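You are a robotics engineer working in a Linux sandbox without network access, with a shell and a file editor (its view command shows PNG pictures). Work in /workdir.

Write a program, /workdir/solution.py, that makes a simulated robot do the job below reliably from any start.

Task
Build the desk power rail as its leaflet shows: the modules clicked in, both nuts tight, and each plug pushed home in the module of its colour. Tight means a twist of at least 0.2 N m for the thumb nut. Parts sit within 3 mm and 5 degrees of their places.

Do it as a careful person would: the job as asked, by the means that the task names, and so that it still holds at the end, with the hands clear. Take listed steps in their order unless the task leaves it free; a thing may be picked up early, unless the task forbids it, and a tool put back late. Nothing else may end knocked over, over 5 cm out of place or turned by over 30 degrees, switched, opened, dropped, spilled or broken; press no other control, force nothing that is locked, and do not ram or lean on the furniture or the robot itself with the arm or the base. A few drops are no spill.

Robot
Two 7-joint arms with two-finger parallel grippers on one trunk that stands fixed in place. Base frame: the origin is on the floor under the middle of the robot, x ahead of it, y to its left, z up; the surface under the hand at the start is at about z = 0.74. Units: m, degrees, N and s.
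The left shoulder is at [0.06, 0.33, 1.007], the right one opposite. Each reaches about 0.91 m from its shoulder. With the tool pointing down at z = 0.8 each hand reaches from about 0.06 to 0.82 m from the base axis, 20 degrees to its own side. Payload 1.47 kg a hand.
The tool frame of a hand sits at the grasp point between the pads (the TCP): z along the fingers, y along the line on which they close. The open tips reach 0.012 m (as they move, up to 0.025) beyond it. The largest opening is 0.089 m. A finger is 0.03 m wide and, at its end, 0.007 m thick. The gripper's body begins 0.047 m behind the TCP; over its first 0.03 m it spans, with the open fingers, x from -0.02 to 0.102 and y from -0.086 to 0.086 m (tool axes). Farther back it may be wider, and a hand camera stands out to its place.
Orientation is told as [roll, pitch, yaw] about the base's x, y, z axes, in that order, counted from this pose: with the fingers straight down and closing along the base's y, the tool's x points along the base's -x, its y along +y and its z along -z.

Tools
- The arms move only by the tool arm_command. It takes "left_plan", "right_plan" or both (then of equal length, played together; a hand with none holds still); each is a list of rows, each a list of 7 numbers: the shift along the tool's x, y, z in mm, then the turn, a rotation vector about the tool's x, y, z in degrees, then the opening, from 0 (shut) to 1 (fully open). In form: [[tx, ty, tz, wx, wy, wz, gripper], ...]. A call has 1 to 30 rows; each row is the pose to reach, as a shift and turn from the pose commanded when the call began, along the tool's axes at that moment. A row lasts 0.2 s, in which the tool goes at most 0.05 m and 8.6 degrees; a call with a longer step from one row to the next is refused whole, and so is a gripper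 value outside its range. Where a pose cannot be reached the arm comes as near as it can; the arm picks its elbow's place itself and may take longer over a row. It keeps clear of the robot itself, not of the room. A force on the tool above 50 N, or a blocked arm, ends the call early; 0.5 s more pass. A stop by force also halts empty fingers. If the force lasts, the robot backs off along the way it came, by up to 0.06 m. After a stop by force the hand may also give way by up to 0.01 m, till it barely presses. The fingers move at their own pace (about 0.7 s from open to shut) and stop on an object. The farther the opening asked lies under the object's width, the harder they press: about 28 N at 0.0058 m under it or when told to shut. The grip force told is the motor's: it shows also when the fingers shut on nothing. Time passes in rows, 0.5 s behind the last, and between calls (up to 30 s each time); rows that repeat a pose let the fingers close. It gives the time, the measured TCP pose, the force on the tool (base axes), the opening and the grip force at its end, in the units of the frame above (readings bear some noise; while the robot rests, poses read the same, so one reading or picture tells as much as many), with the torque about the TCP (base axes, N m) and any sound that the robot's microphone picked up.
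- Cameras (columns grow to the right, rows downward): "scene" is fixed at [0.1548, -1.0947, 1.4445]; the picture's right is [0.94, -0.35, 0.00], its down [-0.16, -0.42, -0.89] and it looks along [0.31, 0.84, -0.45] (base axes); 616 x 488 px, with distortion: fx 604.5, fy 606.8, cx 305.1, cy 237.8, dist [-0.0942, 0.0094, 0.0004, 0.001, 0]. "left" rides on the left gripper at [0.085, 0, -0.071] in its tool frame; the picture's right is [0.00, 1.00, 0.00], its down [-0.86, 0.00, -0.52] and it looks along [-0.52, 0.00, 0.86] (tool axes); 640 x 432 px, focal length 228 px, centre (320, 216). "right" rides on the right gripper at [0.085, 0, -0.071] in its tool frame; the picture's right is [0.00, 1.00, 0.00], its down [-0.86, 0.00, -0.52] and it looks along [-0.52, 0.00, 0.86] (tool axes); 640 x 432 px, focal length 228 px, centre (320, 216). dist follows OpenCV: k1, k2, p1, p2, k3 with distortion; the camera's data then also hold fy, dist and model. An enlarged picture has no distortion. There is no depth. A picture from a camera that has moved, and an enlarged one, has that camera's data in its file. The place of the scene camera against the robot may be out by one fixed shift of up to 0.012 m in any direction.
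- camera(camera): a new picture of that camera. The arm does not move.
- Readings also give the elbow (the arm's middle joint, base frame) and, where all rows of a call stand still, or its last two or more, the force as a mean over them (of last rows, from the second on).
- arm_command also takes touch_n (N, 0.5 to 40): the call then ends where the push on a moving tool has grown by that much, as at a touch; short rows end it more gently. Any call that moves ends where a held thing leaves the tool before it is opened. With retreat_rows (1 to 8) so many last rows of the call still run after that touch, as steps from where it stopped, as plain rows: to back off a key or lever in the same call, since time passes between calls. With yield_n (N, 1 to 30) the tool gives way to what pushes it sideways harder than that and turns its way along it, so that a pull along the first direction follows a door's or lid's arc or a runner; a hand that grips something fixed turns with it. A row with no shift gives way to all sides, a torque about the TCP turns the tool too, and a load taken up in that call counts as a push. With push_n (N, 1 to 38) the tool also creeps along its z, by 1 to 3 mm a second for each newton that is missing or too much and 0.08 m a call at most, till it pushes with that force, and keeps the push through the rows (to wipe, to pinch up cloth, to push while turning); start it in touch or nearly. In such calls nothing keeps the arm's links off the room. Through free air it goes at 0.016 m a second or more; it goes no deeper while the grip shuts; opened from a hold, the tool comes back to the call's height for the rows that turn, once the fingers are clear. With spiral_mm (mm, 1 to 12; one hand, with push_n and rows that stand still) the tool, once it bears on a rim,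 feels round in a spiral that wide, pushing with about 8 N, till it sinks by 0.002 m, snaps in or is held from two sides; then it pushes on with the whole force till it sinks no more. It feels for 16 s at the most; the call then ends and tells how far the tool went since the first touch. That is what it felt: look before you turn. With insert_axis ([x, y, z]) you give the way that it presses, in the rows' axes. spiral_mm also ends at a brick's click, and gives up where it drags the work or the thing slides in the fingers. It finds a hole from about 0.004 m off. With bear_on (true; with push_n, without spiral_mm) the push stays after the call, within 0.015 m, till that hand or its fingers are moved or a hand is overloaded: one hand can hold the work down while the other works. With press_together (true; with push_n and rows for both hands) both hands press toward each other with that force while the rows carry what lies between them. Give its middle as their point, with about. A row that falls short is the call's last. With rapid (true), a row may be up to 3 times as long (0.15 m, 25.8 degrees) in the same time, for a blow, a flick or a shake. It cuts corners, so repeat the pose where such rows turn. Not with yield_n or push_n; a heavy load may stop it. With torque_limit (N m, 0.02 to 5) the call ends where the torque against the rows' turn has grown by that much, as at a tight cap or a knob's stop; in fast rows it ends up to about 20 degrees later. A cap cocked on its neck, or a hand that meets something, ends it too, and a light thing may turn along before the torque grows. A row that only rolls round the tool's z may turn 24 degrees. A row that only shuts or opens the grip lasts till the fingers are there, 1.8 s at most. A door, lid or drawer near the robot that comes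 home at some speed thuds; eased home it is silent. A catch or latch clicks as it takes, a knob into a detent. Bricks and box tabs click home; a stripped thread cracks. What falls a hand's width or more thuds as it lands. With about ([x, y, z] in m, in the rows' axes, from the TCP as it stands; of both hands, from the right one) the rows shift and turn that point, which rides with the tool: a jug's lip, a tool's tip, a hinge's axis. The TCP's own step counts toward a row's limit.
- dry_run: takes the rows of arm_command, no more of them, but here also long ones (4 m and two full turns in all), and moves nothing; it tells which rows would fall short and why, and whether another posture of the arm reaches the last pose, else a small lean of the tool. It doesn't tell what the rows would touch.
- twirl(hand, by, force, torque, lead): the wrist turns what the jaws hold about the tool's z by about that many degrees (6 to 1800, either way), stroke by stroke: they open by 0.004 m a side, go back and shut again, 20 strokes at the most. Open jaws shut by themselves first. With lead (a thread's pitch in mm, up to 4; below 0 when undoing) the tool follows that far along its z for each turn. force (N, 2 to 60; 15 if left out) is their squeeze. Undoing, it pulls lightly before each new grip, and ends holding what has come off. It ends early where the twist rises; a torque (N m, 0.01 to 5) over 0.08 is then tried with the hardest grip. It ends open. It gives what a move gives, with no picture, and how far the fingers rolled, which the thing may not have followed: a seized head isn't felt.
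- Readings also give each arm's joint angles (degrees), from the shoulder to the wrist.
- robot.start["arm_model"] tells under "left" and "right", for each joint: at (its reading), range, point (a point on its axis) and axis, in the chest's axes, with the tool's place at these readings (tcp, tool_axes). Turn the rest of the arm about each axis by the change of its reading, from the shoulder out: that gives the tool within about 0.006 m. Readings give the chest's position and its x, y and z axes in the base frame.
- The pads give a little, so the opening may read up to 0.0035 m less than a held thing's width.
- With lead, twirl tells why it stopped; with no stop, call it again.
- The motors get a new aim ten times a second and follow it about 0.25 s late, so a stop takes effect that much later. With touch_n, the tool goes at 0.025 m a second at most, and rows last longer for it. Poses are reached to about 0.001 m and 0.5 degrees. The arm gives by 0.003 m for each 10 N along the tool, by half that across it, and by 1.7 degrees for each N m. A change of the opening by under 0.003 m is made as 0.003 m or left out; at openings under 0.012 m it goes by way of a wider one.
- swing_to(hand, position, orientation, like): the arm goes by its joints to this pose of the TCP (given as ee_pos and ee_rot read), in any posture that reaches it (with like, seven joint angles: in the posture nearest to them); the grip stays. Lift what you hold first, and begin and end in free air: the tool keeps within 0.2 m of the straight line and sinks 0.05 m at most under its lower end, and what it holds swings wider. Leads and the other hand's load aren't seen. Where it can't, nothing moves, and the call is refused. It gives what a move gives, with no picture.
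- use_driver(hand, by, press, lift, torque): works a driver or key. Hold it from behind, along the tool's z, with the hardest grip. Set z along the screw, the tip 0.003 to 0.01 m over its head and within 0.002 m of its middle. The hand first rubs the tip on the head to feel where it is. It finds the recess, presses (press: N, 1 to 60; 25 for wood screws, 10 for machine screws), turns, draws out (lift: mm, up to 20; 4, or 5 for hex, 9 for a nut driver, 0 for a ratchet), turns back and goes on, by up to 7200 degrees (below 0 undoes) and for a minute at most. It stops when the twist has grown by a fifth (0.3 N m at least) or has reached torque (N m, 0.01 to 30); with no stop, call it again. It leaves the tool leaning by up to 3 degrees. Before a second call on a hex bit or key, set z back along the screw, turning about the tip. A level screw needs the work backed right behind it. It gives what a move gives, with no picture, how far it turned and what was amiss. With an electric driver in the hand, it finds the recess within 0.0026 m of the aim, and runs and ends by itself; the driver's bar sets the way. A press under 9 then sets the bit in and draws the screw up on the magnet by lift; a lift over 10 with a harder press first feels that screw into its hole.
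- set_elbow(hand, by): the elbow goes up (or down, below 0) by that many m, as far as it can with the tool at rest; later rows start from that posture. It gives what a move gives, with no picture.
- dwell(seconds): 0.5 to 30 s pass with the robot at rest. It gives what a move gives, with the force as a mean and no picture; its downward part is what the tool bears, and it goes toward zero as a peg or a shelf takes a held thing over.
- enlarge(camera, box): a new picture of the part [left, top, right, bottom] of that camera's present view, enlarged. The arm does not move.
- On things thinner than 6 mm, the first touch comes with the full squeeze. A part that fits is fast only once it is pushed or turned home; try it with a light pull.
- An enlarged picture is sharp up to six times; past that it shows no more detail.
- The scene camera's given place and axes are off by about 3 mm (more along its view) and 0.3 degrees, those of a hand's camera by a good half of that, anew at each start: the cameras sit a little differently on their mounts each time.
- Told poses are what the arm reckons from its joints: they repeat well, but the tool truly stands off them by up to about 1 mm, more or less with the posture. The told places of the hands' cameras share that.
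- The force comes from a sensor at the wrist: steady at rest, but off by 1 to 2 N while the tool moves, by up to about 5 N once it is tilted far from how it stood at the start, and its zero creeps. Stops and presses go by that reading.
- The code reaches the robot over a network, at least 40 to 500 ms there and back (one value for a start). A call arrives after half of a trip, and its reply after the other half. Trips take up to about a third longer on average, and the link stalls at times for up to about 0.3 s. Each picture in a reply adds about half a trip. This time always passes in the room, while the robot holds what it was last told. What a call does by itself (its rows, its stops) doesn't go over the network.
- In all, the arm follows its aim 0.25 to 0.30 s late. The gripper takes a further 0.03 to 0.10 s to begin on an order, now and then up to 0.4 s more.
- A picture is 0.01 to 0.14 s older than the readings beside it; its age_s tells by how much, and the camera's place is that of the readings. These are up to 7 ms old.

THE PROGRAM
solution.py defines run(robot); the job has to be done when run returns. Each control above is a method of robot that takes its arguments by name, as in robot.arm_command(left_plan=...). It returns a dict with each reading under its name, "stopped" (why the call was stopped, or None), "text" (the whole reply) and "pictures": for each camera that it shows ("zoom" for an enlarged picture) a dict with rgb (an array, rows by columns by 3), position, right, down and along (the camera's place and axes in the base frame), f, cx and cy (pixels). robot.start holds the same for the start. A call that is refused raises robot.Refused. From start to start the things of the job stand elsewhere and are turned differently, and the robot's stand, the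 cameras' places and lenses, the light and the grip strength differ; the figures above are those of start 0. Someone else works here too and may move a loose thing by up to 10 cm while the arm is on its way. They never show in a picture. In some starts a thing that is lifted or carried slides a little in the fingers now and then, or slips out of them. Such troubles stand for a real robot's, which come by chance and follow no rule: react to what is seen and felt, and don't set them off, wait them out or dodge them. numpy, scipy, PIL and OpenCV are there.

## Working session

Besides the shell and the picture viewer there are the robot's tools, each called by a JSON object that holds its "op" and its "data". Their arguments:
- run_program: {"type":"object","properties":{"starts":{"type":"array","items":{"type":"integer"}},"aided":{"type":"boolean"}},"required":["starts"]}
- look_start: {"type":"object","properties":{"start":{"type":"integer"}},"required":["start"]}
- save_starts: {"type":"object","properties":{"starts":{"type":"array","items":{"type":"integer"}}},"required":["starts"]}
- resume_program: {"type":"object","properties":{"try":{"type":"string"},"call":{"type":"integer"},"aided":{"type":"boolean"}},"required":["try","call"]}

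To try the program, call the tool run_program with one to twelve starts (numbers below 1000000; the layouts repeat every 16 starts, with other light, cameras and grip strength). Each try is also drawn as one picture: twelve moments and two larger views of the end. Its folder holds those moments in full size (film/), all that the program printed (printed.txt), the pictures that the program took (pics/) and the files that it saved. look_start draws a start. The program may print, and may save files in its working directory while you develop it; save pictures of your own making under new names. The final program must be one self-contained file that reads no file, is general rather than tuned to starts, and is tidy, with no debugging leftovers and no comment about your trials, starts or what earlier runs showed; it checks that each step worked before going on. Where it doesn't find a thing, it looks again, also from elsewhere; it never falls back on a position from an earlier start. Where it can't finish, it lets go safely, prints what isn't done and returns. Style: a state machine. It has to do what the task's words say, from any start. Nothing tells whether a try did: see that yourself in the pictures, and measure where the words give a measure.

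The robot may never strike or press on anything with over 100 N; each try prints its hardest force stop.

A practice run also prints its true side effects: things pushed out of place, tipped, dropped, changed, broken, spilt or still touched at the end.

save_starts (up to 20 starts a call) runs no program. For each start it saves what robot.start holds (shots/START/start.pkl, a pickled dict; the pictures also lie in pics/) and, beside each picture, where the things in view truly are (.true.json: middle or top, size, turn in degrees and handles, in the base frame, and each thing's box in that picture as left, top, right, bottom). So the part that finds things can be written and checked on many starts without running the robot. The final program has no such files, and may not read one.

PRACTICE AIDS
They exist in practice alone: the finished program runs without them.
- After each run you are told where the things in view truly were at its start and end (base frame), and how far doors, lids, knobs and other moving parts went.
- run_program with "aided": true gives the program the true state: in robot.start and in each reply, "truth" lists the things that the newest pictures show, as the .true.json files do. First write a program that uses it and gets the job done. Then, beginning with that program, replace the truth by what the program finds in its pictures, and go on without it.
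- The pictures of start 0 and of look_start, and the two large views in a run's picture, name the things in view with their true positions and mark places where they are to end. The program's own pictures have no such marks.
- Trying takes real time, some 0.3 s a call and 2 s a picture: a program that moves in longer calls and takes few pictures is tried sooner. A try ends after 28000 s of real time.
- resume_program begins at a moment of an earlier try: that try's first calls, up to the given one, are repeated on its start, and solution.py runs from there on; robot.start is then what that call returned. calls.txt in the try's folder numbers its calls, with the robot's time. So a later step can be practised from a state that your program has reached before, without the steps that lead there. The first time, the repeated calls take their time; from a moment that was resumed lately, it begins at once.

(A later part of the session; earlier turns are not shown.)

```bash
cd /workdir && cat src/g_sight.py src/h_bench.py
```

```text
# ------------------------------------------------------------ finding things

BOARD_TINT = np.array([0.21, 0.29])
WAYS = 8
FACES_UP = [np.eye(3), turn(X, 180), turn(Y, 90), turn(X, 90)]
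LYING, STANDING = (20, 20, 0.7, 0.5, 0.5, 40), (2, 2, 0.5, 0.7, 0.7, 2)


def ramp(value, low, high):
    return np.clip((value - low) / (high - low), 0, 1)


def tones(rgb, balance):
    """Log brightness and the two log channel ratios."""
    log = np.log(np.asarray(rgb, np.float32) + 2)
    return log.mean(axis=-1), log[..., :2] - log[..., 1:] - balance


def likeness(colour, tint):
    """How well tints agree with a colour's hue; white, grey and black are all neutral."""
    strength = np.linalg.norm(tint, axis=-1)
    if colour not in COLOURS:
        return 1 - ramp(strength, *((0.07, 0.17) if colour == "white" else (0.12, 0.24)))
    hue, full = COLOURS[colour]
    off = (np.degrees(np.arctan2(tint[..., 1], tint[..., 0])) - hue + 180) % 360 - 180
    warm = 40 < hue < 100
    return (1 - ramp(np.abs(off), *((9, 17) if warm else (20, 35)))) * ramp(strength / full, *((0.5, 0.7) if warm else (0.25, 0.5)))


def sample(picture, points):
    """The colours at those of the points that the picture shows."""
    pixels = np.round(picture.project(points)).astype(int)
    pixels = pixels[((pixels >= 0) & (pixels < picture.size)).all(axis=1)]
    return picture.field.level(0)[0][pixels[:, 1], pixels[:, 0]]


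def covered(picture, things):
    """A mask of the pixels on these (shape, pose) pairs."""
    mask = np.zeros(picture.size[::-1], np.uint8)
    for shape, T in things:
        for solid in shape.solids:
            outline = np.clip(picture.project(apply(T, corners(solid))), -5000, 5000).astype(np.int32)
            cv2.fillConvexPoly(mask, cv2.convexHull(outline), 255)
    return mask


class Plan:
    """A picture redrawn on a level grid round a centre; rows run along the base's x."""

    def __init__(self, picture, centre, half, cell, hidden=()):
        self.picture, self.centre, self.cell = picture, np.asarray(centre), cell
        self.half = np.round(np.broadcast_to(half, 2) / cell).astype(int)
        steps = np.meshgrid(*(np.arange(-n, n + 1) * cell for n in self.half), 0.0, indexing="ij")
        self.points = self.centre + np.stack(steps, axis=-1)[:, :, 0]
        self.pixels = picture.project(self.points).astype(np.float32)
        pixel = np.linalg.norm(picture.eye - self.centre) / picture.f
        smooth = cv2.GaussianBlur(picture.rgb.astype(np.float32), (0, 0), float(np.clip(0.45 * cell / pixel, 0.5, 4)))
        self.image = cv2.remap(smooth, self.pixels, None, cv2.INTER_LINEAR, borderMode=cv2.BORDER_REPLICATE)
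        self.seen = self.clear_of([(picture.fingers, picture.tool), *hidden])
        self.shade, self.tint = tones(self.image, picture.balance)

    def contrast(self):
        """Log brightness against the wider surroundings."""
        shade = np.clip(self.shade * 40, 0, 255).astype(np.uint8)
        return (shade - cv2.medianBlur(shade, 51).astype(np.float32)) / 40

    def clear_of(self, things):
        free = cv2.remap(255 - covered(self.picture, things), self.pixels, None, cv2.INTER_NEAREST)
        return cv2.erode(free, np.ones((3, 3), np.uint8)) > 0

    def cells(self, points):
        eye = self.picture.eye
        flat = (points - eye)[:, :2] * ((self.centre[2] - eye[2]) / (points[:, 2:] - eye[2]))
        return (eye[:2] + flat - self.centre[:2]) / self.cell + self.half

    def edge_layers(self):
        """For each direction of an edge, how strongly one passes near each cell."""
        gx, gy = (cv2.Sobel(self.image, cv2.CV_32F, *order, scale=1 / 8) for order in ((0, 1), (1, 0)))
        xx, xy, yy = (gx * gx).sum(axis=2), (gx * gy).sum(axis=2), (gy * gy).sum(axis=2)
        slope, way = np.sqrt(np.hypot(xx - yy, 2 * xy)), np.arctan2(2 * xy, xx - yy)
        grain = np.median(slope[self.seen]) if self.seen.any() else 1.0
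        clear = np.maximum(slope - 1.5 * grain, 0) * self.seen
        strength = clear / (clear + 2 + 2 * grain)
        layers = [strength * (0.5 - 0.5 * np.cos(way - 2 * np.pi * k / WAYS)) ** 5 for k in range(WAYS)]
        layers = np.array([cv2.GaussianBlur(layer.astype(np.float32), (0, 0), 1.0) for layer in layers])
        return layers - 0.7 * layers.mean(axis=0)


def match(shape, poses, plans, reach, colour=None):
    """Slide each pose level by up to `reach`; gives (score, pose) pairs, the best first."""
    cell = plans[0].cell
    n = np.round(np.broadcast_to(reach, 2) / cell).astype(int)
    windows = []
    for plan in plans:
        paint = likeness(colour, plan.tint) * plan.seen if colour else 0 * plan.shade
        layers = np.concatenate([plan.edge_layers(), [cv2.blur(paint.astype(np.float32), (3, 3))]])
        windows.append(np.lib.stride_tricks.sliding_window_view(layers, 2 * n + 1, axis=(1, 2)))
    inner = shape.middle + 0.6 * (corners(shape.bounds) - shape.middle)
    found = []
    for T in poses:
        total, back = 0, inverse(T)
        for plan, window in zip(plans, windows):
            lines = shape.sketch(apply(back, plan.picture.eye))
            at, ahead, inside = (plan.cells(apply(T, p)) for p in (lines[:, :3], lines[:, :3] + lines[:, 3:] * cell, inner))
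            run = ahead - at
            way = np.round(np.arctan2(run[:, 1], run[:, 0]) / np.pi * WAYS).astype(int) % WAYS
            weight = np.minimum(np.hypot(*run.T), 1)
            weight = np.concatenate([weight / weight.sum(), np.full(8, 0.3 / 8)]).astype(np.float32)
            i, j = np.clip(np.round(np.vstack([at, inside])).astype(int) - n, 0, np.array(window.shape[1:3]) - 1).T
            total = total + np.tensordot(weight, window[np.append(way, [WAYS] * 8), i, j], 1)
        best = np.unravel_index(np.argmax(total), total.shape)
        found.append((float(total[best]) / len(plans), shifted(T, [*((best - n) * cell), 0])))
    return sorted(found, key=first, reverse=True)


def spread(count):
    """Directions spread evenly over the sphere."""
    z, round_ = 1 - (2 * np.arange(count) + 1) / count, np.arange(count) * np.pi * (3 - 5 ** 0.5)
    return np.column_stack([np.sqrt(1 - z * z) * np.cos(round_), np.sqrt(1 - z * z) * np.sin(round_), z])


def attitudes(part, flat):
    """Rotations in which a part may lie: on a face, or in any way at all."""
    if part.kind == "nut":
        return FACES_UP[:2] + [turn(Z, yaw) @ FACES_UP[2] for yaw in range(0, 360, 15)] if flat else \
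            [align(Z, axis) for axis in spread(200)]
    if flat:
        return [turn(Z, yaw) @ R for k, R in enumerate(FACES_UP) for yaw in range(0, 180 if k < 2 else 360, 10)]
    return [align(Z, axis) @ turn(Z, spin) for axis in spread(220) if axis[2] > 0 for spin in range(0, 180, 14)]


def lookalikes(part, T):
    """The poses in which the part fills about the same space."""
    size = part.shape.bounds[1] - part.shape.bounds[0]
    turns = [np.eye(3), turn(X, 180)]
    if part.kind != "nut" and abs(size[0] - size[1]) < 3 * MM:
        turns += [R @ turn(Z, 90) for R in turns]
    return [T @ pose(part.shape.middle - R @ part.shape.middle, R) for R in turns]


def distinct(found, part, count):
    """The best poses that differ from one another."""
    kept = []
    for _, T in found:
        axes = [2] if part.kind == "nut" else [0, 1, 2]
        if not any(np.abs((T[:3, axes] * K[:3, axes]).sum(axis=0)).min() > 0.96
                   and np.linalg.norm(apply(T, part.shape.middle) - apply(K, part.shape.middle)) < 7 * MM for K in kept):
            kept.append(T)
            if len(kept) == count:
                break
    return kept


def painted(part, T, pictures, screens=no_screens):
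    """How well the colour where the part should show agrees with its own (0 to 1)."""
    shape, shares, shades = part.shape, [], []
    core = max(shape.solids, key=lambda solid: np.prod(solid[1] - solid[0]))
    steps = np.vstack([scale * spread(40) for scale in (0.45, 0.8)])
    inner = apply(T, core.mean(axis=0) + steps * (core[1] - core[0]) / 2)
    around = apply(T, shape.middle) + np.vstack([ring(0, 0, 0, 2 * shape.radius / MM + d, 40)[:, :3] for d in (30, 50)])
    for picture in pictures:
        inside, outside = sample(picture, inner[unscreened(picture, inner, screens)]), sample(picture, around)
        if len(inside) > 20:
            shade, tint = tones(inside, picture.balance)
            share = likeness(part.colour, tint)
            if part.shape is SWITCH:
                shade, share = np.percentile(shade, 30), np.maximum(share, likeness("red", tint) * (share.mean() > 0.2))
            shares.append(share.mean())
            if len(outside) > 8:
                shades.append(np.median(shade) - np.median(tones(outside, 0)[0]))
    shade = np.mean(shades) if shades else None
    bright = 1.0 if shade is None else {"white": ramp(shade, -0.15, 0.1), "black": 1 - ramp(shade, -0.35, -0.1),
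                                        "grey": 1 - ramp(shade, 0.15, 0.35)}.get(part.colour, 1.0)
    return float(np.mean(shares) * bright) if shares else 0.0


def outlined(shape, T, pictures, screens):
    """The share of the shape's outline across which the colour changes."""
    changes = []
    for picture in pictures:
        points = apply(T, shape.hull)
        loop = points[cv2.convexHull(picture.project(points).astype(np.float32), returnPoints=False)[:, 0]]
        way = np.append(0, np.cumsum(np.linalg.norm(np.roll(loop, -1, axis=0) - loop, axis=1)))
        marks = np.linspace(0, way[-1], 60, endpoint=False)
        loop = np.column_stack([np.interp(marks, way, np.append(values, values[0])) for values in loop.T])
        toward = unit(picture.eye - loop)
        across = unit(np.cross(np.roll(loop, 1, axis=0) - np.roll(loop, -1, axis=0), toward))
        sides = [loop + (side * 2.5 * across + 3 * toward) * MM for side in (-1, 1)]
        keep = unscreened(picture, sides[0], screens) & unscreened(picture, sides[1], screens)
        a, b = (np.log(sample(picture, side[keep]) + 4) for side in sides)
        changes += list(ramp(np.linalg.norm(a - b, axis=1), 0.07, 0.2))
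    return sum(changes) / (len(changes) + 2)


def lying_flat(shape, T, levels):
    """The nearest pose in which the shape lies on one of its faces on one of the levels."""
    R = T[:3, :3]
    ups = [R[:, 2], unit(Z - R[2, 2] * R[:, 2] + 1e-9)] if shape is NUT else R.T
    up = max(ups, key=lambda axis: abs(axis[2]))
    R, middle = align(up * np.sign(up[2]), Z) @ R, apply(T, shape.middle)
    return min((shape.resting(R, middle, level) for level in levels),
               key=lambda flat: abs(apply(flat, shape.middle)[2] - middle[2]))


def settle(part, T, pictures, levels, screens):
    """Fit a part freely and as lying flat, which wins unless it fits worse; gives (score, pose)."""
    shape = part.shape
    flat, flat_score = fit(shape, lying_flat(shape, T, levels), pictures, WIDE[2:] + FINE, LYING, screens)
    T, score = fit(shape, T, pictures, WIDE[2:] + FINE, screens=screens)
    score, T = max((flat_score, flat), (0.9 * score, T), key=first)
    score *= ramp(painted(part, T, pictures, screens), *((0.5, 0.92) if part.colour == "white" else (0.1, 0.7)))
    score *= 0.3 + 0.7 * ramp(outlined(shape, T, pictures, screens), 0.55, 0.88)
    return float(score * ramp(shape.lowest(T) - min(levels), -9 * MM, -4 * MM)), T


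def likeliest(shape, found, pictures):
    """Of (score, pose) pairs the best, with a bonus for explaining more edges."""
    def merit(pair):
        return pair[0] * sum(len(shape.edges(apply(inverse(pair[1]), p.eye))) for p in pictures) ** 0.25
    return max(found, key=merit)


def recognise(part, pictures, place, levels, screens=no_screens, reach=18 * MM, good=0.55):
    """Search round a place for the part, resting on one of the levels; gives (score, pose)."""
    shape = part.shape
    centre = [*place[:2], np.mean(levels) + 12 * MM]
    plans = [Plan(picture, centre, shape.radius + reach + 35 * MM, 1.3 * MM) for picture in pictures]
    found = []
    for flat in (True, False):
        poses = [shape.resting(R, place, level) for R in attitudes(part, flat) for level in levels]
        rough = [fit(shape, T, pictures, WIDE, screens=screens)[::-1]
                 for T in distinct(match(shape, poses, plans, reach, part.colour), part, 5 if flat else 10)]
        for T in distinct(sorted(rough, key=first, reverse=True), part, 2):
            found.append(likeliest(shape, [settle(part, V, pictures, levels, screens) for V in lookalikes(part, T)], pictures))
        if max(found, key=first)[0] > good:
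            break
    return likeliest(shape, found, pictures)


def top_face(part, T, picture, x, y):
    """The brightness over a patch (mm) of a module's top, scaled to the patch's median."""
    steps = np.meshgrid(np.arange(*x, 0.25), np.arange(*y, 0.25)[::-1], MODULE_HEIGHT)
    pixels = picture.project(apply(T, np.stack(steps, axis=-1)[:, :, 0] * MM)).astype(np.float32)
    patch = cv2.remap(picture.field.level(0)[0], pixels, None, cv2.INTER_LINEAR).mean(axis=2)
    return patch / (np.median(patch) + 1) - 1


def label_evidence(part, T, picture):
    """How much the module's label looks as it should in this pose."""
    if part.label == "end":
        return float(np.abs(top_face(part, T, picture, (-7, 7), (-16.5, -11.5))).mean())
    word = np.zeros((60, 120), np.uint8)
    cv2.putText(word, "UPS", (5, 45), cv2.FONT_HERSHEY_SIMPLEX, 1.5, 255, 6)
    x, y, width, height = cv2.boundingRect(word)
    word = cv2.resize(word[y:y + height, x:x + width].astype(np.float32), (54, 22), interpolation=cv2.INTER_AREA)
    patch = top_face(part, T, picture, (-9, 9), (-4.5, 4.5))
    return float(cv2.matchTemplate(patch, cv2.GaussianBlur(word, (0, 0), 1.0), cv2.TM_CCOEFF_NORMED).max())


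def right_way_round(part, T, pictures):
    """Of the two poses half a turn apart, the one that has the label right; None if it is not seen."""
    facing = [p for p in pictures if angle(T[:3, 2], p.eye - T[:3, 3]) < 55]
    if not facing:
        return None
    return max((T, T @ HALF_TURN), key=lambda way: sum(label_evidence(part, way, p) for p in facing))


# --------------------------------------------------------- the bench as known

class Room:
    """The solids of (shape, pose) pairs as boxes, to be kept clear of."""

    def __init__(self, things):
        solids = [(solid, T) for shape, T in things for solid in shape.solids]
        self.centres = np.array([apply(T, solid.mean(axis=0)) for solid, T in solids])
        self.axes = np.array([T[:3, :3] for _, T in solids])
        self.halves = np.array([(solid[1] - solid[0]) / 2 for solid, _ in solids])

    def local(self, points, which=slice(None)):
        return np.einsum("...ok,okj->...oj", points[..., None, :] - self.centres[which], self.axes[which])

    def distances(self, points, which=slice(None)):
        return np.linalg.norm(np.maximum(np.abs(self.local(points, which)) - self.halves[which], 0), axis=-1)

    def clearance(self, boxes, poses, far=15 * MM):
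        """For each pose, the least gap (up to `far`) between the room and boxes that ride with it."""
        poses = np.asarray(poses)
        R, halves = poses[:, :3, :3], (boxes[:, 1] - boxes[:, 0]) / 2
        centres, radii = boxes.mean(axis=1) @ R.transpose(0, 2, 1) + poses[:, None, :3, 3], np.linalg.norm(halves, axis=1)
        gaps = np.full(len(poses), far)
        for b, (half, radius) in enumerate(zip(halves, radii)):
            n, o = np.nonzero(self.distances(centres[:, b]) < radius + far)
            own = R[n].transpose(0, 2, 1) @ self.axes[o]
            ways = np.concatenate([own, np.broadcast_to(np.eye(3), own.shape),
                                   np.cross(own[:, :, None], np.eye(3)).reshape(-1, 9, 3)], axis=1)
            ways /= np.maximum(np.linalg.norm(ways, axis=2, keepdims=True), 1e-6)
            offset = np.einsum("nk,nkj->nj", centres[n, b] - self.centres[o], self.axes[o])
            gap = (np.abs(ways @ offset[..., None]) - np.abs(ways) @ self.halves[o][..., None])[..., 0] \
                - np.abs(ways @ own.transpose(0, 2, 1)) @ half
            np.minimum.at(gaps, n, gap.max(axis=1))
        return gaps

    def heights(self, places):
        """The height of the topmost surface at each place."""
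        start, way = self.local(places * [1, 1, 0]), self.axes[:, 2] + 1e-12
        a, b = (-self.halves - start) / way, (self.halves - start) / way
        bottom, top = np.minimum(a, b).max(axis=2), np.maximum(a, b).min(axis=2)
        return np.where(bottom < top, top, 0.0).max(axis=1)


class Bench:
    """The rail's pose and the parts, and what follows from them."""

    def __init__(self):
        self.rail, self.parts = None, leaflet_parts()

    def seat(self, part):
        return self.rail @ part.seat

    def host(self, plug):
        return next(part for part in self.parts if part.kind == "module" and part.colour == plug.colour)

    def known(self, *without):
        return [(part.shape, part.pose) for part in self.parts if part.pose is not None and part not in without]

    def fixtures(self):
        return [(shape, self.rail) for shape in (BOARD, HOLDER, CHANNEL, CLOTH, FURNITURE)] \
            + [(LEAFLET, self.rail @ LEAFLET_FOOT)]

    def room(self, *without):
        return Room(self.fixtures() + self.known(*without))

    def screens(self, place, *without, rail=True, span=0.1):
        """Gives, for a picture, what may hide things round this place."""
        things = [(shape, T, 0.7 * MM) for shape, T in self.known(*without)]
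        things += [(shape, self.rail, -1.5 * MM) for shape in (BOARD, HOLDER, CHANNEL)[:2 + rail]]
        things = [thing for thing in things if Room([thing[:2]]).distances(place).min() < span]
        return lambda picture: [*things, (picture.fingers, picture.tool, 1.5 * MM)]

    def levels(self, place, *without):
        """The heights of the surfaces on which something round this place may rest."""
        around = place + np.vstack([ring(0, 0, 0, d, n)[:, :3] for d, n in ((10, 5), (35, 12), (70, 16))])
        heights = self.room(*without).heights(around)
        heights = heights[(heights > self.rail[2, 3] - 0.025) & (heights < self.rail[2, 3] + 0.04)]
        values, counts = np.unique(np.round(heights / (0.5 * MM)) * 0.5 * MM, return_counts=True)
        return sorted(values[np.argsort(-counts)][:3]) or [self.rail[2, 3] + TABLE * MM]

    def within(self, limits, points, margin=0.0):
        local = apply(inverse(self.rail), points)[..., :2]
        return ((local > limits[0, :2] - margin) & (local < limits[1, :2] + margin)).all(axis=-1)

    def white_balance(self, pictures):
        """A camera's colour cast, from the bare board."""
        grid = np.stack(np.meshgrid(np.arange(-370, 370, 8), np.arange(-64, 230, 8), 0), axis=-1).reshape(-1, 3) * MM
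        grid = grid[(np.abs(grid[:, 0]) > 215 * MM) | (np.abs(grid[:, 1] - 42 * MM) > 85 * MM)]
        colours = np.vstack([sample(picture, apply(self.rail, grid)) for picture in pictures])
        return np.median(tones(colours, 0)[1], axis=0) - BOARD_TINT

    def plans(self, pictures):
        """The pictures redrawn over the whole bench, with the known parts left out."""
        centre = apply(self.rail, SEARCH_AREA.mean(axis=0) + 10 * MM * Z)
        half = np.abs(self.rail[:2, :2]) @ (SEARCH_AREA[1, :2] - SEARCH_AREA[0, :2]) / 2
        return [Plan(picture, centre, half, 2.5 * MM, self.known()) for picture in pictures]

    def spots(self, colour, plans, count=4):
        """(Strength, place) pairs where something of this colour shows that is not accounted for."""
        points = plans[0].points
        wood = self.within(BOARD.bounds, points, -10 * MM) & ~self.within(CHANNEL.bounds, points, 2 * MM)
        votes = views = 0
        for plan in plans:
            paint = likeness(colour, plan.tint)
            if colour == "white":
                paint *= ramp(plan.contrast, 0.12, 0.28)
            elif colour == "black":
                paint = np.maximum(paint * ramp(-plan.contrast, 0.25, 0.5), 0.5 * likeness("red", plan.tint))
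            elif colour == "grey":
                paint *= wood * (1 - ramp(np.abs(plan.contrast + 0.1), 0.25, 0.45))
            votes, views = votes + paint * plan.seen, views + plan.seen
        share = (votes / np.maximum(views, 1) * self.within(SEARCH_AREA, points)).astype(np.float32)
        share = cv2.GaussianBlur(share, (0, 0), 5.5 if colour == "black" else 3.5)
        peaks = (share >= cv2.dilate(share, np.ones((13, 13), np.uint8))) & (share > 0.15)
        found = []
        for strength, place in sorted(zip(share[peaks], points[peaks]), key=first, reverse=True):
            weight = np.maximum(share * (np.linalg.norm(points - place, axis=2) < 25 * MM) - 0.5 * strength, 0)
            if all(np.linalg.norm(place - other) > 25 * MM for _, other in found):
                found.append((float(strength), np.tensordot(weight, points, 2) / weight.sum()))
        return [spot for spot in found[:count] if spot[0] > 0.4 * found[0][0]]

    def outlines(self, part, pictures):
        """Places round where a part was last seen whose edges look like its own."""
        place, levels = part.last_seen, self.levels(part.last_seen, part)
        plans = [Plan(p, [*place[:2], np.mean(levels) + 12 * MM], 0.17, 2 * MM, self.known()) for p in self.showing(place, pictures)]
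        poses = [part.shape.resting(R, place, level) for R in attitudes(part, True) for level in levels]
        found = match(part.shape, poses, plans, 0.11, part.colour)
        return [(0.4, apply(T, part.shape.middle)) for T in distinct(found, part, 3)]

    def showing(self, place, pictures, count=2):
        """The pictures that show a place best."""
        def border(picture):
            pixel = picture.project(place)
            return min(*pixel, *(picture.size - pixel)) / picture.f * np.linalg.norm(picture.eye - place)
        ranked = sorted(pictures, key=border, reverse=True)
        return [p for p in ranked if border(p) > 22 * MM][:count] or ranked[:1]

    def examine(self, part, place, pictures, **options):
        return recognise(part, self.showing(place, pictures), place, self.levels(place, part),
                         self.screens(place, part), **options)

    def find_missing(self, pictures, least=0.2):
        """Share out the things that the pictures show among the parts that have no pose."""
        missing = [part for part in self.parts if part.pose is None and part.kind != "fascia"]
        plans, places, found = self.plans(pictures), [], {}
        for part in {part.looks: part for part in missing}.values():
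            spots = self.spots(part.colour, plans)
            if part.last_seen is not None and part.colour not in COLOURS:
                spots += self.outlines(part, pictures)
            for strength, place in spots:
                score, T = self.examine(part, place, pictures, good=0.45)
                middle = apply(T, part.shape.middle)
                if score > least and Room(self.known() + [(CHANNEL, self.rail)]).distances(middle).min() > 2 * MM:
                    k = next((k for k, other in enumerate(places) if np.linalg.norm(other - middle) < 21 * MM), len(places))
                    places[k:k + 1] = places[k:k + 1] or [middle]
                    entry = score * (0.3 + 0.7 * ramp(strength, 0.1, 0.85)), T
                    found[part.looks, k] = max(entry, found.get((part.looks, k), entry), key=first)
        scores = np.array([[found.get((part.looks, k), [0])[0] for k in range(len(places))] for part in missing])
        for i, k in zip(*linear_sum_assignment(scores.reshape(len(missing), -1), maximize=True)):
            if scores[i, k]:
                missing[i].pose = found[missing[i].looks, k][1]

    def find_plugs(self, pictures):
        """The plugs that stand in their holder."""
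        for part in self.parts:
            if part.kind == "plug" and part.pose is None:
                T = self.rail @ pose(np.array([part.stand, HOLDER_Y, HOLDER_TOP]) * MM)
                views, screens = self.showing(T[:3, 3], pictures, 3), self.screens(T[:3, 3], part)
                T, score = fit(part.shape, T, views, WIDE, STANDING, screens)
                if score > 0.2 and painted(part, T, views, screens) > 0.5:
                    part.pose, part.sure_of_way = T, True

    def find_fascia(self, pictures, near):
        """Search round a pose for the fascia; gives (score, pose)."""
        fascia = next(part for part in self.parts if part.kind == "fascia")
        screens, found = self.screens(near[:3, 3], fascia, span=0.3), []
        levels = {*self.levels(near[:3, 3], fascia), self.rail[2, 3]}
        poses = [pose([*near[:2, 3], level], turn(Z, heading(near) + yaw)) for yaw in np.arange(-45, 46, 1.5) for level in levels]
        hidden = [] if self.within(CHANNEL.bounds, near[:3, 3]) else [(CHANNEL, self.rail)]
        for picture in self.showing(near[:3, 3], pictures):
            plan = Plan(picture, [*near[:2, 3], min(levels)], 0.36, 2 * MM, hidden)
            for _, T in match(FASCIA, poses, [plan], 0.12)[:3]:
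                found.append(fit(FASCIA, T, pictures, WIDE + FINE, screens=screens)[::-1])
        return max(found, key=first)


def find_rail(picture):
    """Search a wide picture for the rail; gives (score, pose)."""
    plan = Plan(picture, RAIL_GUESS[:3, 3], (0.3, 0.5), 2 * MM)
    poses = [RAIL_GUESS @ pose(R=turn(Z, yaw)) for yaw in np.arange(-30, 31, 1.5)]
    rough = match(RAIL, poses, [plan], (0.16, 0.27))[:3]
    return max((fit(RAIL, T, [picture], WIDE, (20, 20, 3, 0.1, 0.1, 5))[::-1] for _, T in rough), key=first)
```

```bash
cd /workdir && cat src/i_plan.py dev/t17.py dev/t13.py dev/dbg.py
```

```text
# ------------------------------------------------------ planning grasps and moves

PAD_WIDTH, HOVER = 32.6 * MM, 45 * MM
LEAN_RANGE, DROP_ANGLE = (-35, 64), 15

# For each kind of part: the axes along which the fingers may close as it goes in, how far the hand
# may lean then, the height (mm) above its seat at which it is lined up, and the height at which it
# rests once it has found its way in.
Fitting = collections.namedtuple("Fitting", "axes lean entry rest")
FITTINGS = {"module": Fitting("y", 16, 32, 4.0), "block": Fitting("xy", 21, 42, 1.8), "fascia": Fitting("y", 11, 29, 2.2),
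            "nut": Fitting("xy", 26, 17, 8.5), "plug": Fitting("xy", 61, 21, 6.5)}

# `hold` is the tool's pose in the part's frame, `goal` the pose that the part is to be given.
Move = collections.namedtuple("Move", "part arm hold width opening goal final")


def hand_boxes(gap, opening=None):
    return np.concatenate([finger_boxes(gap, opening), HAND_BOXES])


def tilts(poses):
    return np.degrees(np.arccos(np.clip(-poses[..., 2, 2], -1, 1)))


def way_out(tool):
    """The direction nearest to straight up in which the fingers slide off a part."""
    return unit(Z - tool[2, 1] * tool[:3, 1])


def raised(poses, height):
    return np.array([shifted(T, height * way_out(T)) for T in poses])


@functools.cache
def holds(shape):
    """For each line along which the fingers can close: its name, the width, tool poses and their costs."""
    if shape is NUT:
        lines = [("x", turn(Z, yaw), 25.2 * MM, box(0, 1, (5, 15))) for yaw in range(0, 180, 30)]
    elif shape is FASCIA:
        lines = [("y", turn(Z, 90), 52 * MM, box(0, 50, (0, 11)))]
    else:
        size = shape.bounds[1] - shape.bounds[0]
        lines = []
        for axis, name in enumerate("xy" if shape.rounding or shape is SWITCH else "xyz"):
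            wide = np.array([b for b in shape.boxes if axis == 2 or b[1, axis] - b[0, axis] > size[axis] - 1.5 * MM])
            face = np.array([wide[:, 0].min(axis=0), wide[:, 1].max(axis=0)])
            lines.append((name, np.roll(np.eye(3), -axis, axis=1), size[axis], np.roll(face, -axis, axis=1)))
    groups = []
    for name, axes, width, face in lines:
        centre, size = axes @ face.mean(axis=0), face[1] - face[0]
        points = np.array(list(itertools.product([0], *[np.linspace(-0.47, 0.47, 14)] * 2))) * size @ axes.T
        shifts = np.array(list(itertools.product(np.arange(-10.5, 11, 1.75), [0], np.arange(-14, 12, 1.5)))) * MM
        poses, costs = [], []
        for side, spin in itertools.product((1, -1), range(0, 360, 5)):
            closing, approach = side * axes[:, 0], turn(axes[:, 0], spin) @ -axes[:, 2]
            R = np.column_stack([np.cross(closing, approach), closing, approach])
            local = points @ R - shifts[:, None]
            cover = ((np.abs(local[..., 0]) < PAD_WIDTH / 2) & (local[..., 2] < 0)).mean(axis=1)
            keep = cover > (0.32 if shape is NUT else 0.2)
            poses += [pose(centre + R @ (shift - tip_depth(width) * Z), R) for shift in shifts[keep]]
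            costs += list(1.5 * np.maximum(0.7 - cover[keep], 0) + np.abs(shifts[keep] / MM) @ [0.02, 0, 0.004])
        groups.append((name, width, np.array(poses), np.array(costs)))
    return groups


def best_of_each_turn(poses, costs):
    """Indices of the cheapest pose for each rotation, the cheapest first."""
    order = np.argsort(costs)
    keys = np.round(poses[order, :3, :3].reshape(len(order), 9), 3) + 0.0
    return order[np.sort(np.unique(keys, axis=0, return_index=True)[1])]


def tightness(gaps):
    """The cost of passing close to things; infinite where the hand would touch."""
    return np.where(gaps > 1.2 * MM, 0.8 * (1 - np.minimum(gaps / (4.5 * MM), 1)), np.inf)


class Planner:
    """Chooses grasps, resting places, viewpoints and routes that are clear and in reach."""

    def __init__(self, bench, arms):
        self.bench, self.arms = bench, arms
        self.chance, self.whim = np.random.default_rng(0), 0.0

    def vary(self, count):
        """Noise on costs, so that a retry is not the same try again."""
        return self.whim * self.chance.random(count)

    @staticmethod
    def strain(arm, poses, height=HOVER):
        """The cost of an arm's posture at these poses and above them; infinite out of reach."""
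        slack = arm.chain.solve(np.concatenate([poses, raised(poses, height)]))[1].reshape(2, -1).min(axis=0)
        return np.where(slack > 5, np.maximum(30 - slack, 0) / 30, np.inf)

    def grasps(self, part, margin):
        """The clear grasps of a part where it lies, in groups as `holds` gives them."""
        room = self.bench.room(part)
        for name, width, poses, costs in holds(part.shape):
            tools = part.pose @ poses
            tips = tools[:, 2, 3] + tip_depth(width) * tools[:, 2, 2] - np.abs(tools[:, 2, 0]) * (PAD_WIDTH / 2 - 2 * MM)
            keep = (tilts(tools) < 62) & (np.abs(tools[:, 2, 1]) < 0.62) & (tips > part.shape.lowest(part.pose))
            if keep.any():
                tools = tools[keep]
                cost = costs[keep] + tightness(room.clearance(hand_boxes(width, width + margin), tools, 5 * MM))
                cost += 0.012 * tilts(tools) + np.abs(tools[:, 2, 1]) + self.vary(len(cost))
                if np.isfinite(cost).any():
                    yield name, width, poses[keep][np.isfinite(cost)], cost[np.isfinite(cost)]

    def seats(self, part):
        """The poses in which a part counts as being in its place."""
        step = 30 if part.kind == "nut" else 360 if part.label or part.kind == "plug" else 180
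        return [self.bench.seat(part) @ pose(R=turn(Z, yaw)) for yaw in range(0, 360, step)]

    def direct(self, part, grasps, margin):
        """The best move that takes a part straight to its seat, or None."""
        fitting, room, options = FITTINGS[part.kind], self.bench.room(part), []
        for (name, width, poses, costs), seat in itertools.product(grasps, self.seats(part)):
            keep = tilts(seat @ poses) < fitting.lean
            if name in fitting.axes and keep.any():
                tools = seat @ poses[keep]
                cost = costs[keep] + tightness(room.clearance(hand_boxes(width, width + 8 * MM), tools, 5 * MM))
                cost += 0.05 * tilts(tools) - 0.15 * tools[:, :3, 0] @ seat[:3, 0] * (part.kind == "module")
                options += [(cost[i], poses[keep][i], width, seat) for i in best_of_each_turn(tools, cost) if np.isfinite(cost[i])]
        options = sorted(options, key=first)[:150]
        if not options:
            return None
        costs, poses, widths, seats = map(np.array, zip(*options))
        totals = np.array([costs + self.strain(arm, part.pose @ poses) + 1.5 * self.strain(arm, seats @ poses)
                           + 0.3 * (arm.sign * part.pose[1, 3] < 0) for arm in self.arms])
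        a, i = np.unravel_index(totals.argmin(), totals.shape)
        if np.isfinite(totals[a, i]):
            return Move(part, self.arms[a], poses[i], widths[i], widths[i] + margin, seats[i], True)

    @staticmethod
    def set_downs(part, width, poses):
        """For each face that these grasps can bring down: the hand's leans and their costs."""
        closing = poses[0, :3, 1]
        across = Z if abs(closing[2]) < 0.5 else X
        hand = np.vstack([corners(b) for b in hand_boxes(width)])
        for up in (turn(closing, spin) @ across for spin in (0, 90, 180, 270)):
            rise = abs(up[2]) if part.kind == "block" else up[2]
            if part.kind == "plug" and abs(rise) > 0.5 or part.kind == "fascia" and rise < 0.5:
                continue
            wanted = np.degrees(np.arctan2(poses[:, :3, 0] @ up, -poses[:, :3, 2] @ up))
            for slant in (0, 0.5 * DROP_ANGLE, DROP_ANGLE):
                leans = wanted - slant * np.sign(wanted)
                tool_up = np.column_stack([np.sin(np.radians(leans)), 0 * leans, -np.cos(np.radians(leans))])
                part_up = np.einsum("njk,nk->nj", poses[:, :3, :3], tool_up)
                gaps = (tool_up @ hand.T).min(axis=1) + (poses[:, :3, 3] * part_up).sum(axis=1) \
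                    - (part_up @ part.shape.hull.T).min(axis=1)
                costs = 10 * (1 - rise) + 0.5 * abs(up[1]) + 0.012 * np.abs(leans) + 0.025 * slant + tightness(gaps)
                yield leans, np.where((leans > LEAN_RANGE[0]) & (leans < LEAN_RANGE[1]), costs, np.inf)

    def resting_place(self, part, arm, hold, width, lean, start):
        """A free pose on the table for the part in this hold, where an arm that reaches its seat can take it."""
        bench, seat = self.bench, self.bench.seat(part)
        room, level = bench.room(part), bench.rail[2, 3] + TABLE * MM
        spots = apply(bench.rail, np.array(list(itertools.product(range(-300, 301, 50), (-145, -205), [TABLE]))) * MM)
        others = Room(bench.known(part) + [(BOARD, bench.rail)])
        spots = spots[others.distances(spots).min(axis=1) > 55 * MM + (part.shape.radius if part.kind == "fascia" else 0) / 8]
        above = np.array([pose(p + 0.03 * Z, hand_down(180)) for p in (seat[:3, 3] + 0.03 * Z, *spots)])
        strains = np.array([self.strain(other, above) for other in self.arms])
        onward = (strains[:, :1] + strains[:, 1:]).min(axis=0) + 2 * np.linalg.norm(spots - seat[:3, 3], axis=1)
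        goals = np.array([part.shape.resting(hand_down(yaw, lean) @ hold[:3, :3].T, spot, level)
                          for spot in spots for yaw in range(0, 360, 30)]).reshape(-1, 4, 4)
        tools = goals @ hold
        costs = np.repeat(onward, 12) + 2 * np.linalg.norm(tools[:, :3, 3] - start[:3, 3], axis=1) + self.vary(len(tools))
        costs += 0.1 * (1 - tools[:, :3, 1] @ start[:3, 1]) + np.where(others.clearance(part.shape.solids, goals) > 12 * MM, 0, np.inf)
        costs += 3 * tightness(others.clearance(hand_boxes(width, width + 12 * MM), tools) / 3)
        costs += np.where(room.clearance(HAND_BOXES, tools) > 4 * MM, 0, np.inf)
        keep = np.isfinite(costs)
        if keep.any():
            costs = costs[keep] + 1.5 * self.strain(arm, tools[keep])
            if np.isfinite(costs.min()):
                return goals[keep][costs.argmin()]

    def transfer(self, part, grasps, margin):
        """The best move that sets a part down on the table, as nearly upright as can be, or None."""
        options = []
        for _, width, poses, costs in grasps:
            for leans, extra in self.set_downs(part, width, poses):
                options += [(costs[i] + extra[i], poses[i], width, leans[i])
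                            for i in best_of_each_turn(poses, costs + extra) if np.isfinite(extra[i])]
        if not options:
            return None
        costs, poses, widths, leans = map(np.array, zip(*sorted(options, key=first)[:600]))
        totals = np.array([costs + self.strain(arm, part.pose @ poses) + 0.3 * (arm.sign * part.pose[1, 3] < 0) for arm in self.arms])
        for a, i in list(zip(*np.unravel_index(np.argsort(totals, axis=None), totals.shape)))[:8]:
            if np.isfinite(totals[a, i]):
                goal = self.resting_place(part, self.arms[a], poses[i], widths[i], leans[i], part.pose @ poses[i])
                if goal is not None:
                    return Move(part, self.arms[a], poses[i], widths[i], widths[i] + margin, goal, False)

    def next_move(self, part, may_seat=True):
        """A move that brings the part to its seat or nearer to being seated, or None."""
        for margin in (14 * MM, 7 * MM):
            grasps = list(self.grasps(part, margin))
            move = may_seat and self.direct(part, grasps, margin) or self.transfer(part, grasps, margin)
            if move:
                return move

    def put_away(self, move):
        """A place on the table for a part that is already in the hand, or None."""
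        part, start = move.part, move.arm.tool
        ways = [(costs[0], leans[0]) for leans, costs in self.set_downs(part, move.width, move.hold[None])]
        for cost, lean in sorted(ways)[:3]:
            goal = self.resting_place(part, move.arm, move.hold, move.width, lean if np.isfinite(cost) else 0, start)
            if goal is not None:
                return move._replace(goal=goal, final=False)

    def viewpoints(self, place, height=0.2, baseline=0.16):
        """An arm and two poses of its tool from which the camera sees the place."""
        options = []
        jitter = 0.08 * (self.vary(3) - self.whim / 2)
        for yaw, lean, back in itertools.product((180, 135, -135, 90, -90), (15, 30, 45), (0, 0.05, 0.1, 0.15)):
            R = hand_down(yaw, lean)
            eyes = place + jitter + np.array([[-back, side * baseline / 2, height] for side in (-1, 1)])
            local = (place - eyes) @ R @ NOMINAL_MOUNT[:3, :3]
            if (np.abs(local[:, :2] / local[:, 2:] - [0, -0.3]) < [0.8, 0.36]).all():
                options.append((abs(yaw % 360 - 180) / 90 + lean / 45 + 8 * back, [pose(eye - R @ NOMINAL_MOUNT[:3, 3], R) for eye in eyes]))
        costs, pairs = map(np.array, zip(*options))
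        tools = pairs.reshape(-1, 4, 4)
        blocked = np.where(self.bench.room().clearance(hand_boxes(FULL_GAP), tools) > 14 * MM, 0, np.inf)
        totals = np.array([costs + (self.strain(arm, tools, 0) + blocked).reshape(-1, 2).sum(axis=1)
                           + 0.3 * (arm.sign * place[1] < 0) for arm in self.arms])
        a, i = np.unravel_index(totals.argmin(), totals.shape)
        if not np.isfinite(totals[a, i]):
            raise Setback("no view of the place is in reach")
        return self.arms[a], sorted(pairs[i], key=lambda T: apart(T, self.arms[a].aim)[0])

    def route(self, arm, goal, load=None):
        """Rows that go up, across and down to the goal, no higher than it takes to be clear."""
        room = self.bench.room(*([load.part] if load else [])) if self.bench.rail is not None else None
        start, step, best = arm.aim, 25 * MM if load else ROW_SHIFT, (-np.inf, None)
        for lift in np.array([0, 12, 25, 40, 60, 85, 120, 160]) * MM:
            top = min(start[2, 3], goal[2, 3]) + lift
            up, over = (shifted(T, max(top - T[2, 3], 0) * Z) for T in (start, goal))
            for wind in (0, -1, 1):
                across = np.array([up, *arm.path(over, up, 15 * MM, wind)])
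                if room and (room.clearance(hand_boxes(arm.gap), across).min() < 12 * MM or
                             load and room.clearance(load.part.shape.solids, across @ inverse(load.hold)).min() < 12 * MM):
                    continue
                rows = [T for a, b, w in ((start, up, 0), (up, over, wind), (over, goal, 0))
                        if w or apart(a, b)[0] > 0.5 * MM or apart(a, b)[1] > 0.3 for T in arm.path(b, a, step, w)] or [goal]
                slack = arm.follows(rows)
                best = max(best, (slack, rows), key=first)
                if slack > 4:
                    return rows
        if best[0] > -20:
            return best[1]
exec(open('/workdir/dev/lib.py').read())
import json
class Fake:
    def __init__(s,st): s.readings=st
def truth(s):
    seen={}
    for c in ['scene','left','right']:
        for t in json.load(open(f'/workdir/shots/{s}/pics/000_{c}.true.json'))['things']: seen[(t['name'],tuple(t['centre']))]=t
    return list(seen.values())
known={(RUNS.index(os.path.dirname(f)+'/'),):0 for f,T in []}
closeposes=pickle.load(open('/tmp/closeposes.pkl','rb'))
def make_bench(s):
    tr=truth(s); b=Bench(); c=[t for t in tr if t['name']=='red charger'][0]['centre']; b.rail=pose([c[0]-0.18,c[1]-0.3,0.758],turn(Z,-90))
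    for p in b.parts:
        if p.kind=='plug': p.pose=b.rail@pose(np.array([p.stand,HOLDER_Y,HOLDER_TOP])*MM); continue
        ts=sorted([t for t in tr if p.name.endswith(t['name'].replace('rail ',''))],key=lambda t:-t['centre'][1]); t=ts[p.name.startswith('second')]
        c=np.array(t['centre']); best=None
        # guess the attitude from tilt, yaw and height span
        for az in range(0,360,5):
            for spin in range(0,360,5) if 2<t['tilt']<178 else [0]:
                R=turn(Z,az)@turn(Y,t['tilt'])@turn(Z,spin); T=pose(c-R@p.shape.middle,R)
                z=apply(T,corners(p.shape.bounds))[:,2]; e=abs(z.min()-t['foot_top_z'][0])/MM
                if e>2: continue
                h=heading(T) if abs(R[2,0])<0.98 else np.degrees(np.arctan2(R[1,2],R[0,2]))+90
                e+=abs((h-t['yaw']+180)%360-180)/5
                if best is None or e<best[0]+1:
                    e+=max(0,-Room(b.fixtures()).clearance(p.shape.solids,[T])[0]/MM-1)*2 if t['tilt']%90 else 0
                    if best is None or e<best[0]: best=(e,T)
        p.pose=best[1] if best else p.shape.resting(np.eye(3),c,0.758)
    for f,T in closeposes:
        if int(f.split('start')[1].split('/')[0])%16==s:
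            p=min(b.parts,key=lambda p:np.linalg.norm(p.middle-T[:3,3])); p.pose=T
    return b
if __name__=='__main__':
  for s in map(int,sys.argv[1:]):
    fn=f'/tmp/bench{s}.pkl'
    if not os.path.exists(fn): b=make_bench(s); pickle.dump((b.rail,[p.pose for p in b.parts]),open(fn,'wb'))
    b=Bench(); b.rail,ps=pickle.load(open(fn,'rb'))
    for p,T in zip(b.parts,ps): p.pose=T
    st=pickle.load(open(f'/workdir/shots/{s}/start.pkl','rb')); link=Fake(st); arms=[Arm(link,h) for h in HANDS]; P=Planner(b,arms)
    out=[]; t0=time.time(); n=0
    for p in b.parts:
        seq=[]
        for k in range(5):
            try: P.viewpoints(p.middle)
            except Setback: seq.append('NOVIEW')
            m=P.next_move(p); n+=1
            if m is None: seq.append('NONE'); break
            a,c=p.pose@m.hold,m.goal@m.hold
            seq.append('%s%.0f>%.0f%s'%(m.arm.side[0].upper(),tilts(a)*np.sign(a[2,0]+1e-6),tilts(c)*np.sign(c[2,0]+1e-6),'' if m.opening-m.width>0.01 else '!'))
            if m.final: p.pose=m.goal; p.placed=True; break
            p.pose=lying_flat(p.shape,m.goal,[0.74]); seq[-1]+='(%.0f)'%angle(p.pose[:3,2],Z)
        else: seq.append('LOOP')
        if not p.placed: p.pose=b.seat(p)
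        out.append(p.name.replace('first ','1').replace('second ','2')[:4]+':'+','.join(seq))
    print(s,'%d moves %.0fs'%(n,time.time()-t0),' '.join(out),flush=True)
exec(open('/workdir/dev/lib.py').read())
for d in RUNS[int(sys.argv[1])::2]:
    t0=time.time(); T0=rail_truth(d); b=Bench()
    sv=[cload(f) for f in sorted(glob.glob(d+'survey*'))]
    ov=load(d+'overview') if os.path.exists(d+'overview.pkl') else None
    if ov:
        s,T=find_rail(ov); print(d[-12:],'rail %.2f'%s,((T[:3,3]-T0[:3,3])/MM).round(1),round(heading(T),2),'%.1fs'%(time.time()-t0))
    else: T=T0
    T,s=fit(RAIL,T,sv,WIDE+FINE,(20,20,10,.05,.05,5)); print('   fine %.2f'%s,((T[:3,3]-T0[:3,3])/MM).round(1),round(heading(T),2))
    b.rail=T
    for h in HANDS:
        ps=[p for p in sv if p.hand==h]; bal=b.white_balance(ps)
        for p in ps: p.balance=bal
    t0=time.time(); b.find_plugs(sv); s,F=b.find_fascia(sv,b.rail@pose([0,0.1,0])); b.parts[12].pose=F; print('   fascia %.2f'%s,F[:3,3].round(4),round(heading(F),1),'%.1fs'%(time.time()-t0))
    pl=b.plans(sv); print('   spots',{c:[round(s,2) for s,_ in b.spots(c,pl)] for c in [*COLOURS,"white","grey","black"]})
    t0=time.time(); b.find_missing(sv); tr=truth_of(d); print('   find %.1fs'%(time.time()-t0))
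    for p in b.parts:
        ts=[t for t in tr if p.name.endswith(t['name'].replace('rail ',''))]
        if p.pose is None: print('   MISSING',p.name,[t['centre'] for t in ts]); continue
        if ts:
            e=min(np.linalg.norm(p.middle-t['centre']) for t in ts)/MM
            if e>6: print('   OFF',p.name,round(e,1),p.middle.round(3))


import pickle, time
_n=[0]
def keep(name, pic, extra=None):
    d=dict(f=pic.f,cx=pic.centre[0],cy=pic.centre[1],camera=pic.camera,tool=pic.tool,gap=pic.gap,extra=extra,
           png=cv2.imencode('.png',pic.rgb[:,:,::-1])[1].tobytes())
    pickle.dump(d,open(name+'.pkl','wb'))
def notes(reply):
    return [l for l in reply['text'].split('\n') if not l.startswith(('left_','right_','time','chest')) and 'joints allow' not in l]
def show(arm, tag='', reply=None):
    r=arm.link.readings
    print(tag,'t',r['time'],arm.read('ee_pos'),arm.read('ee_rot'),'F',arm.read('contact_force'),'M',arm.read('moment'),'gap',arm.gap,arm.read('gripper_force'),'q',[round(x) for x in arm.read('joint angles')],r['stopped'],notes(r))
```

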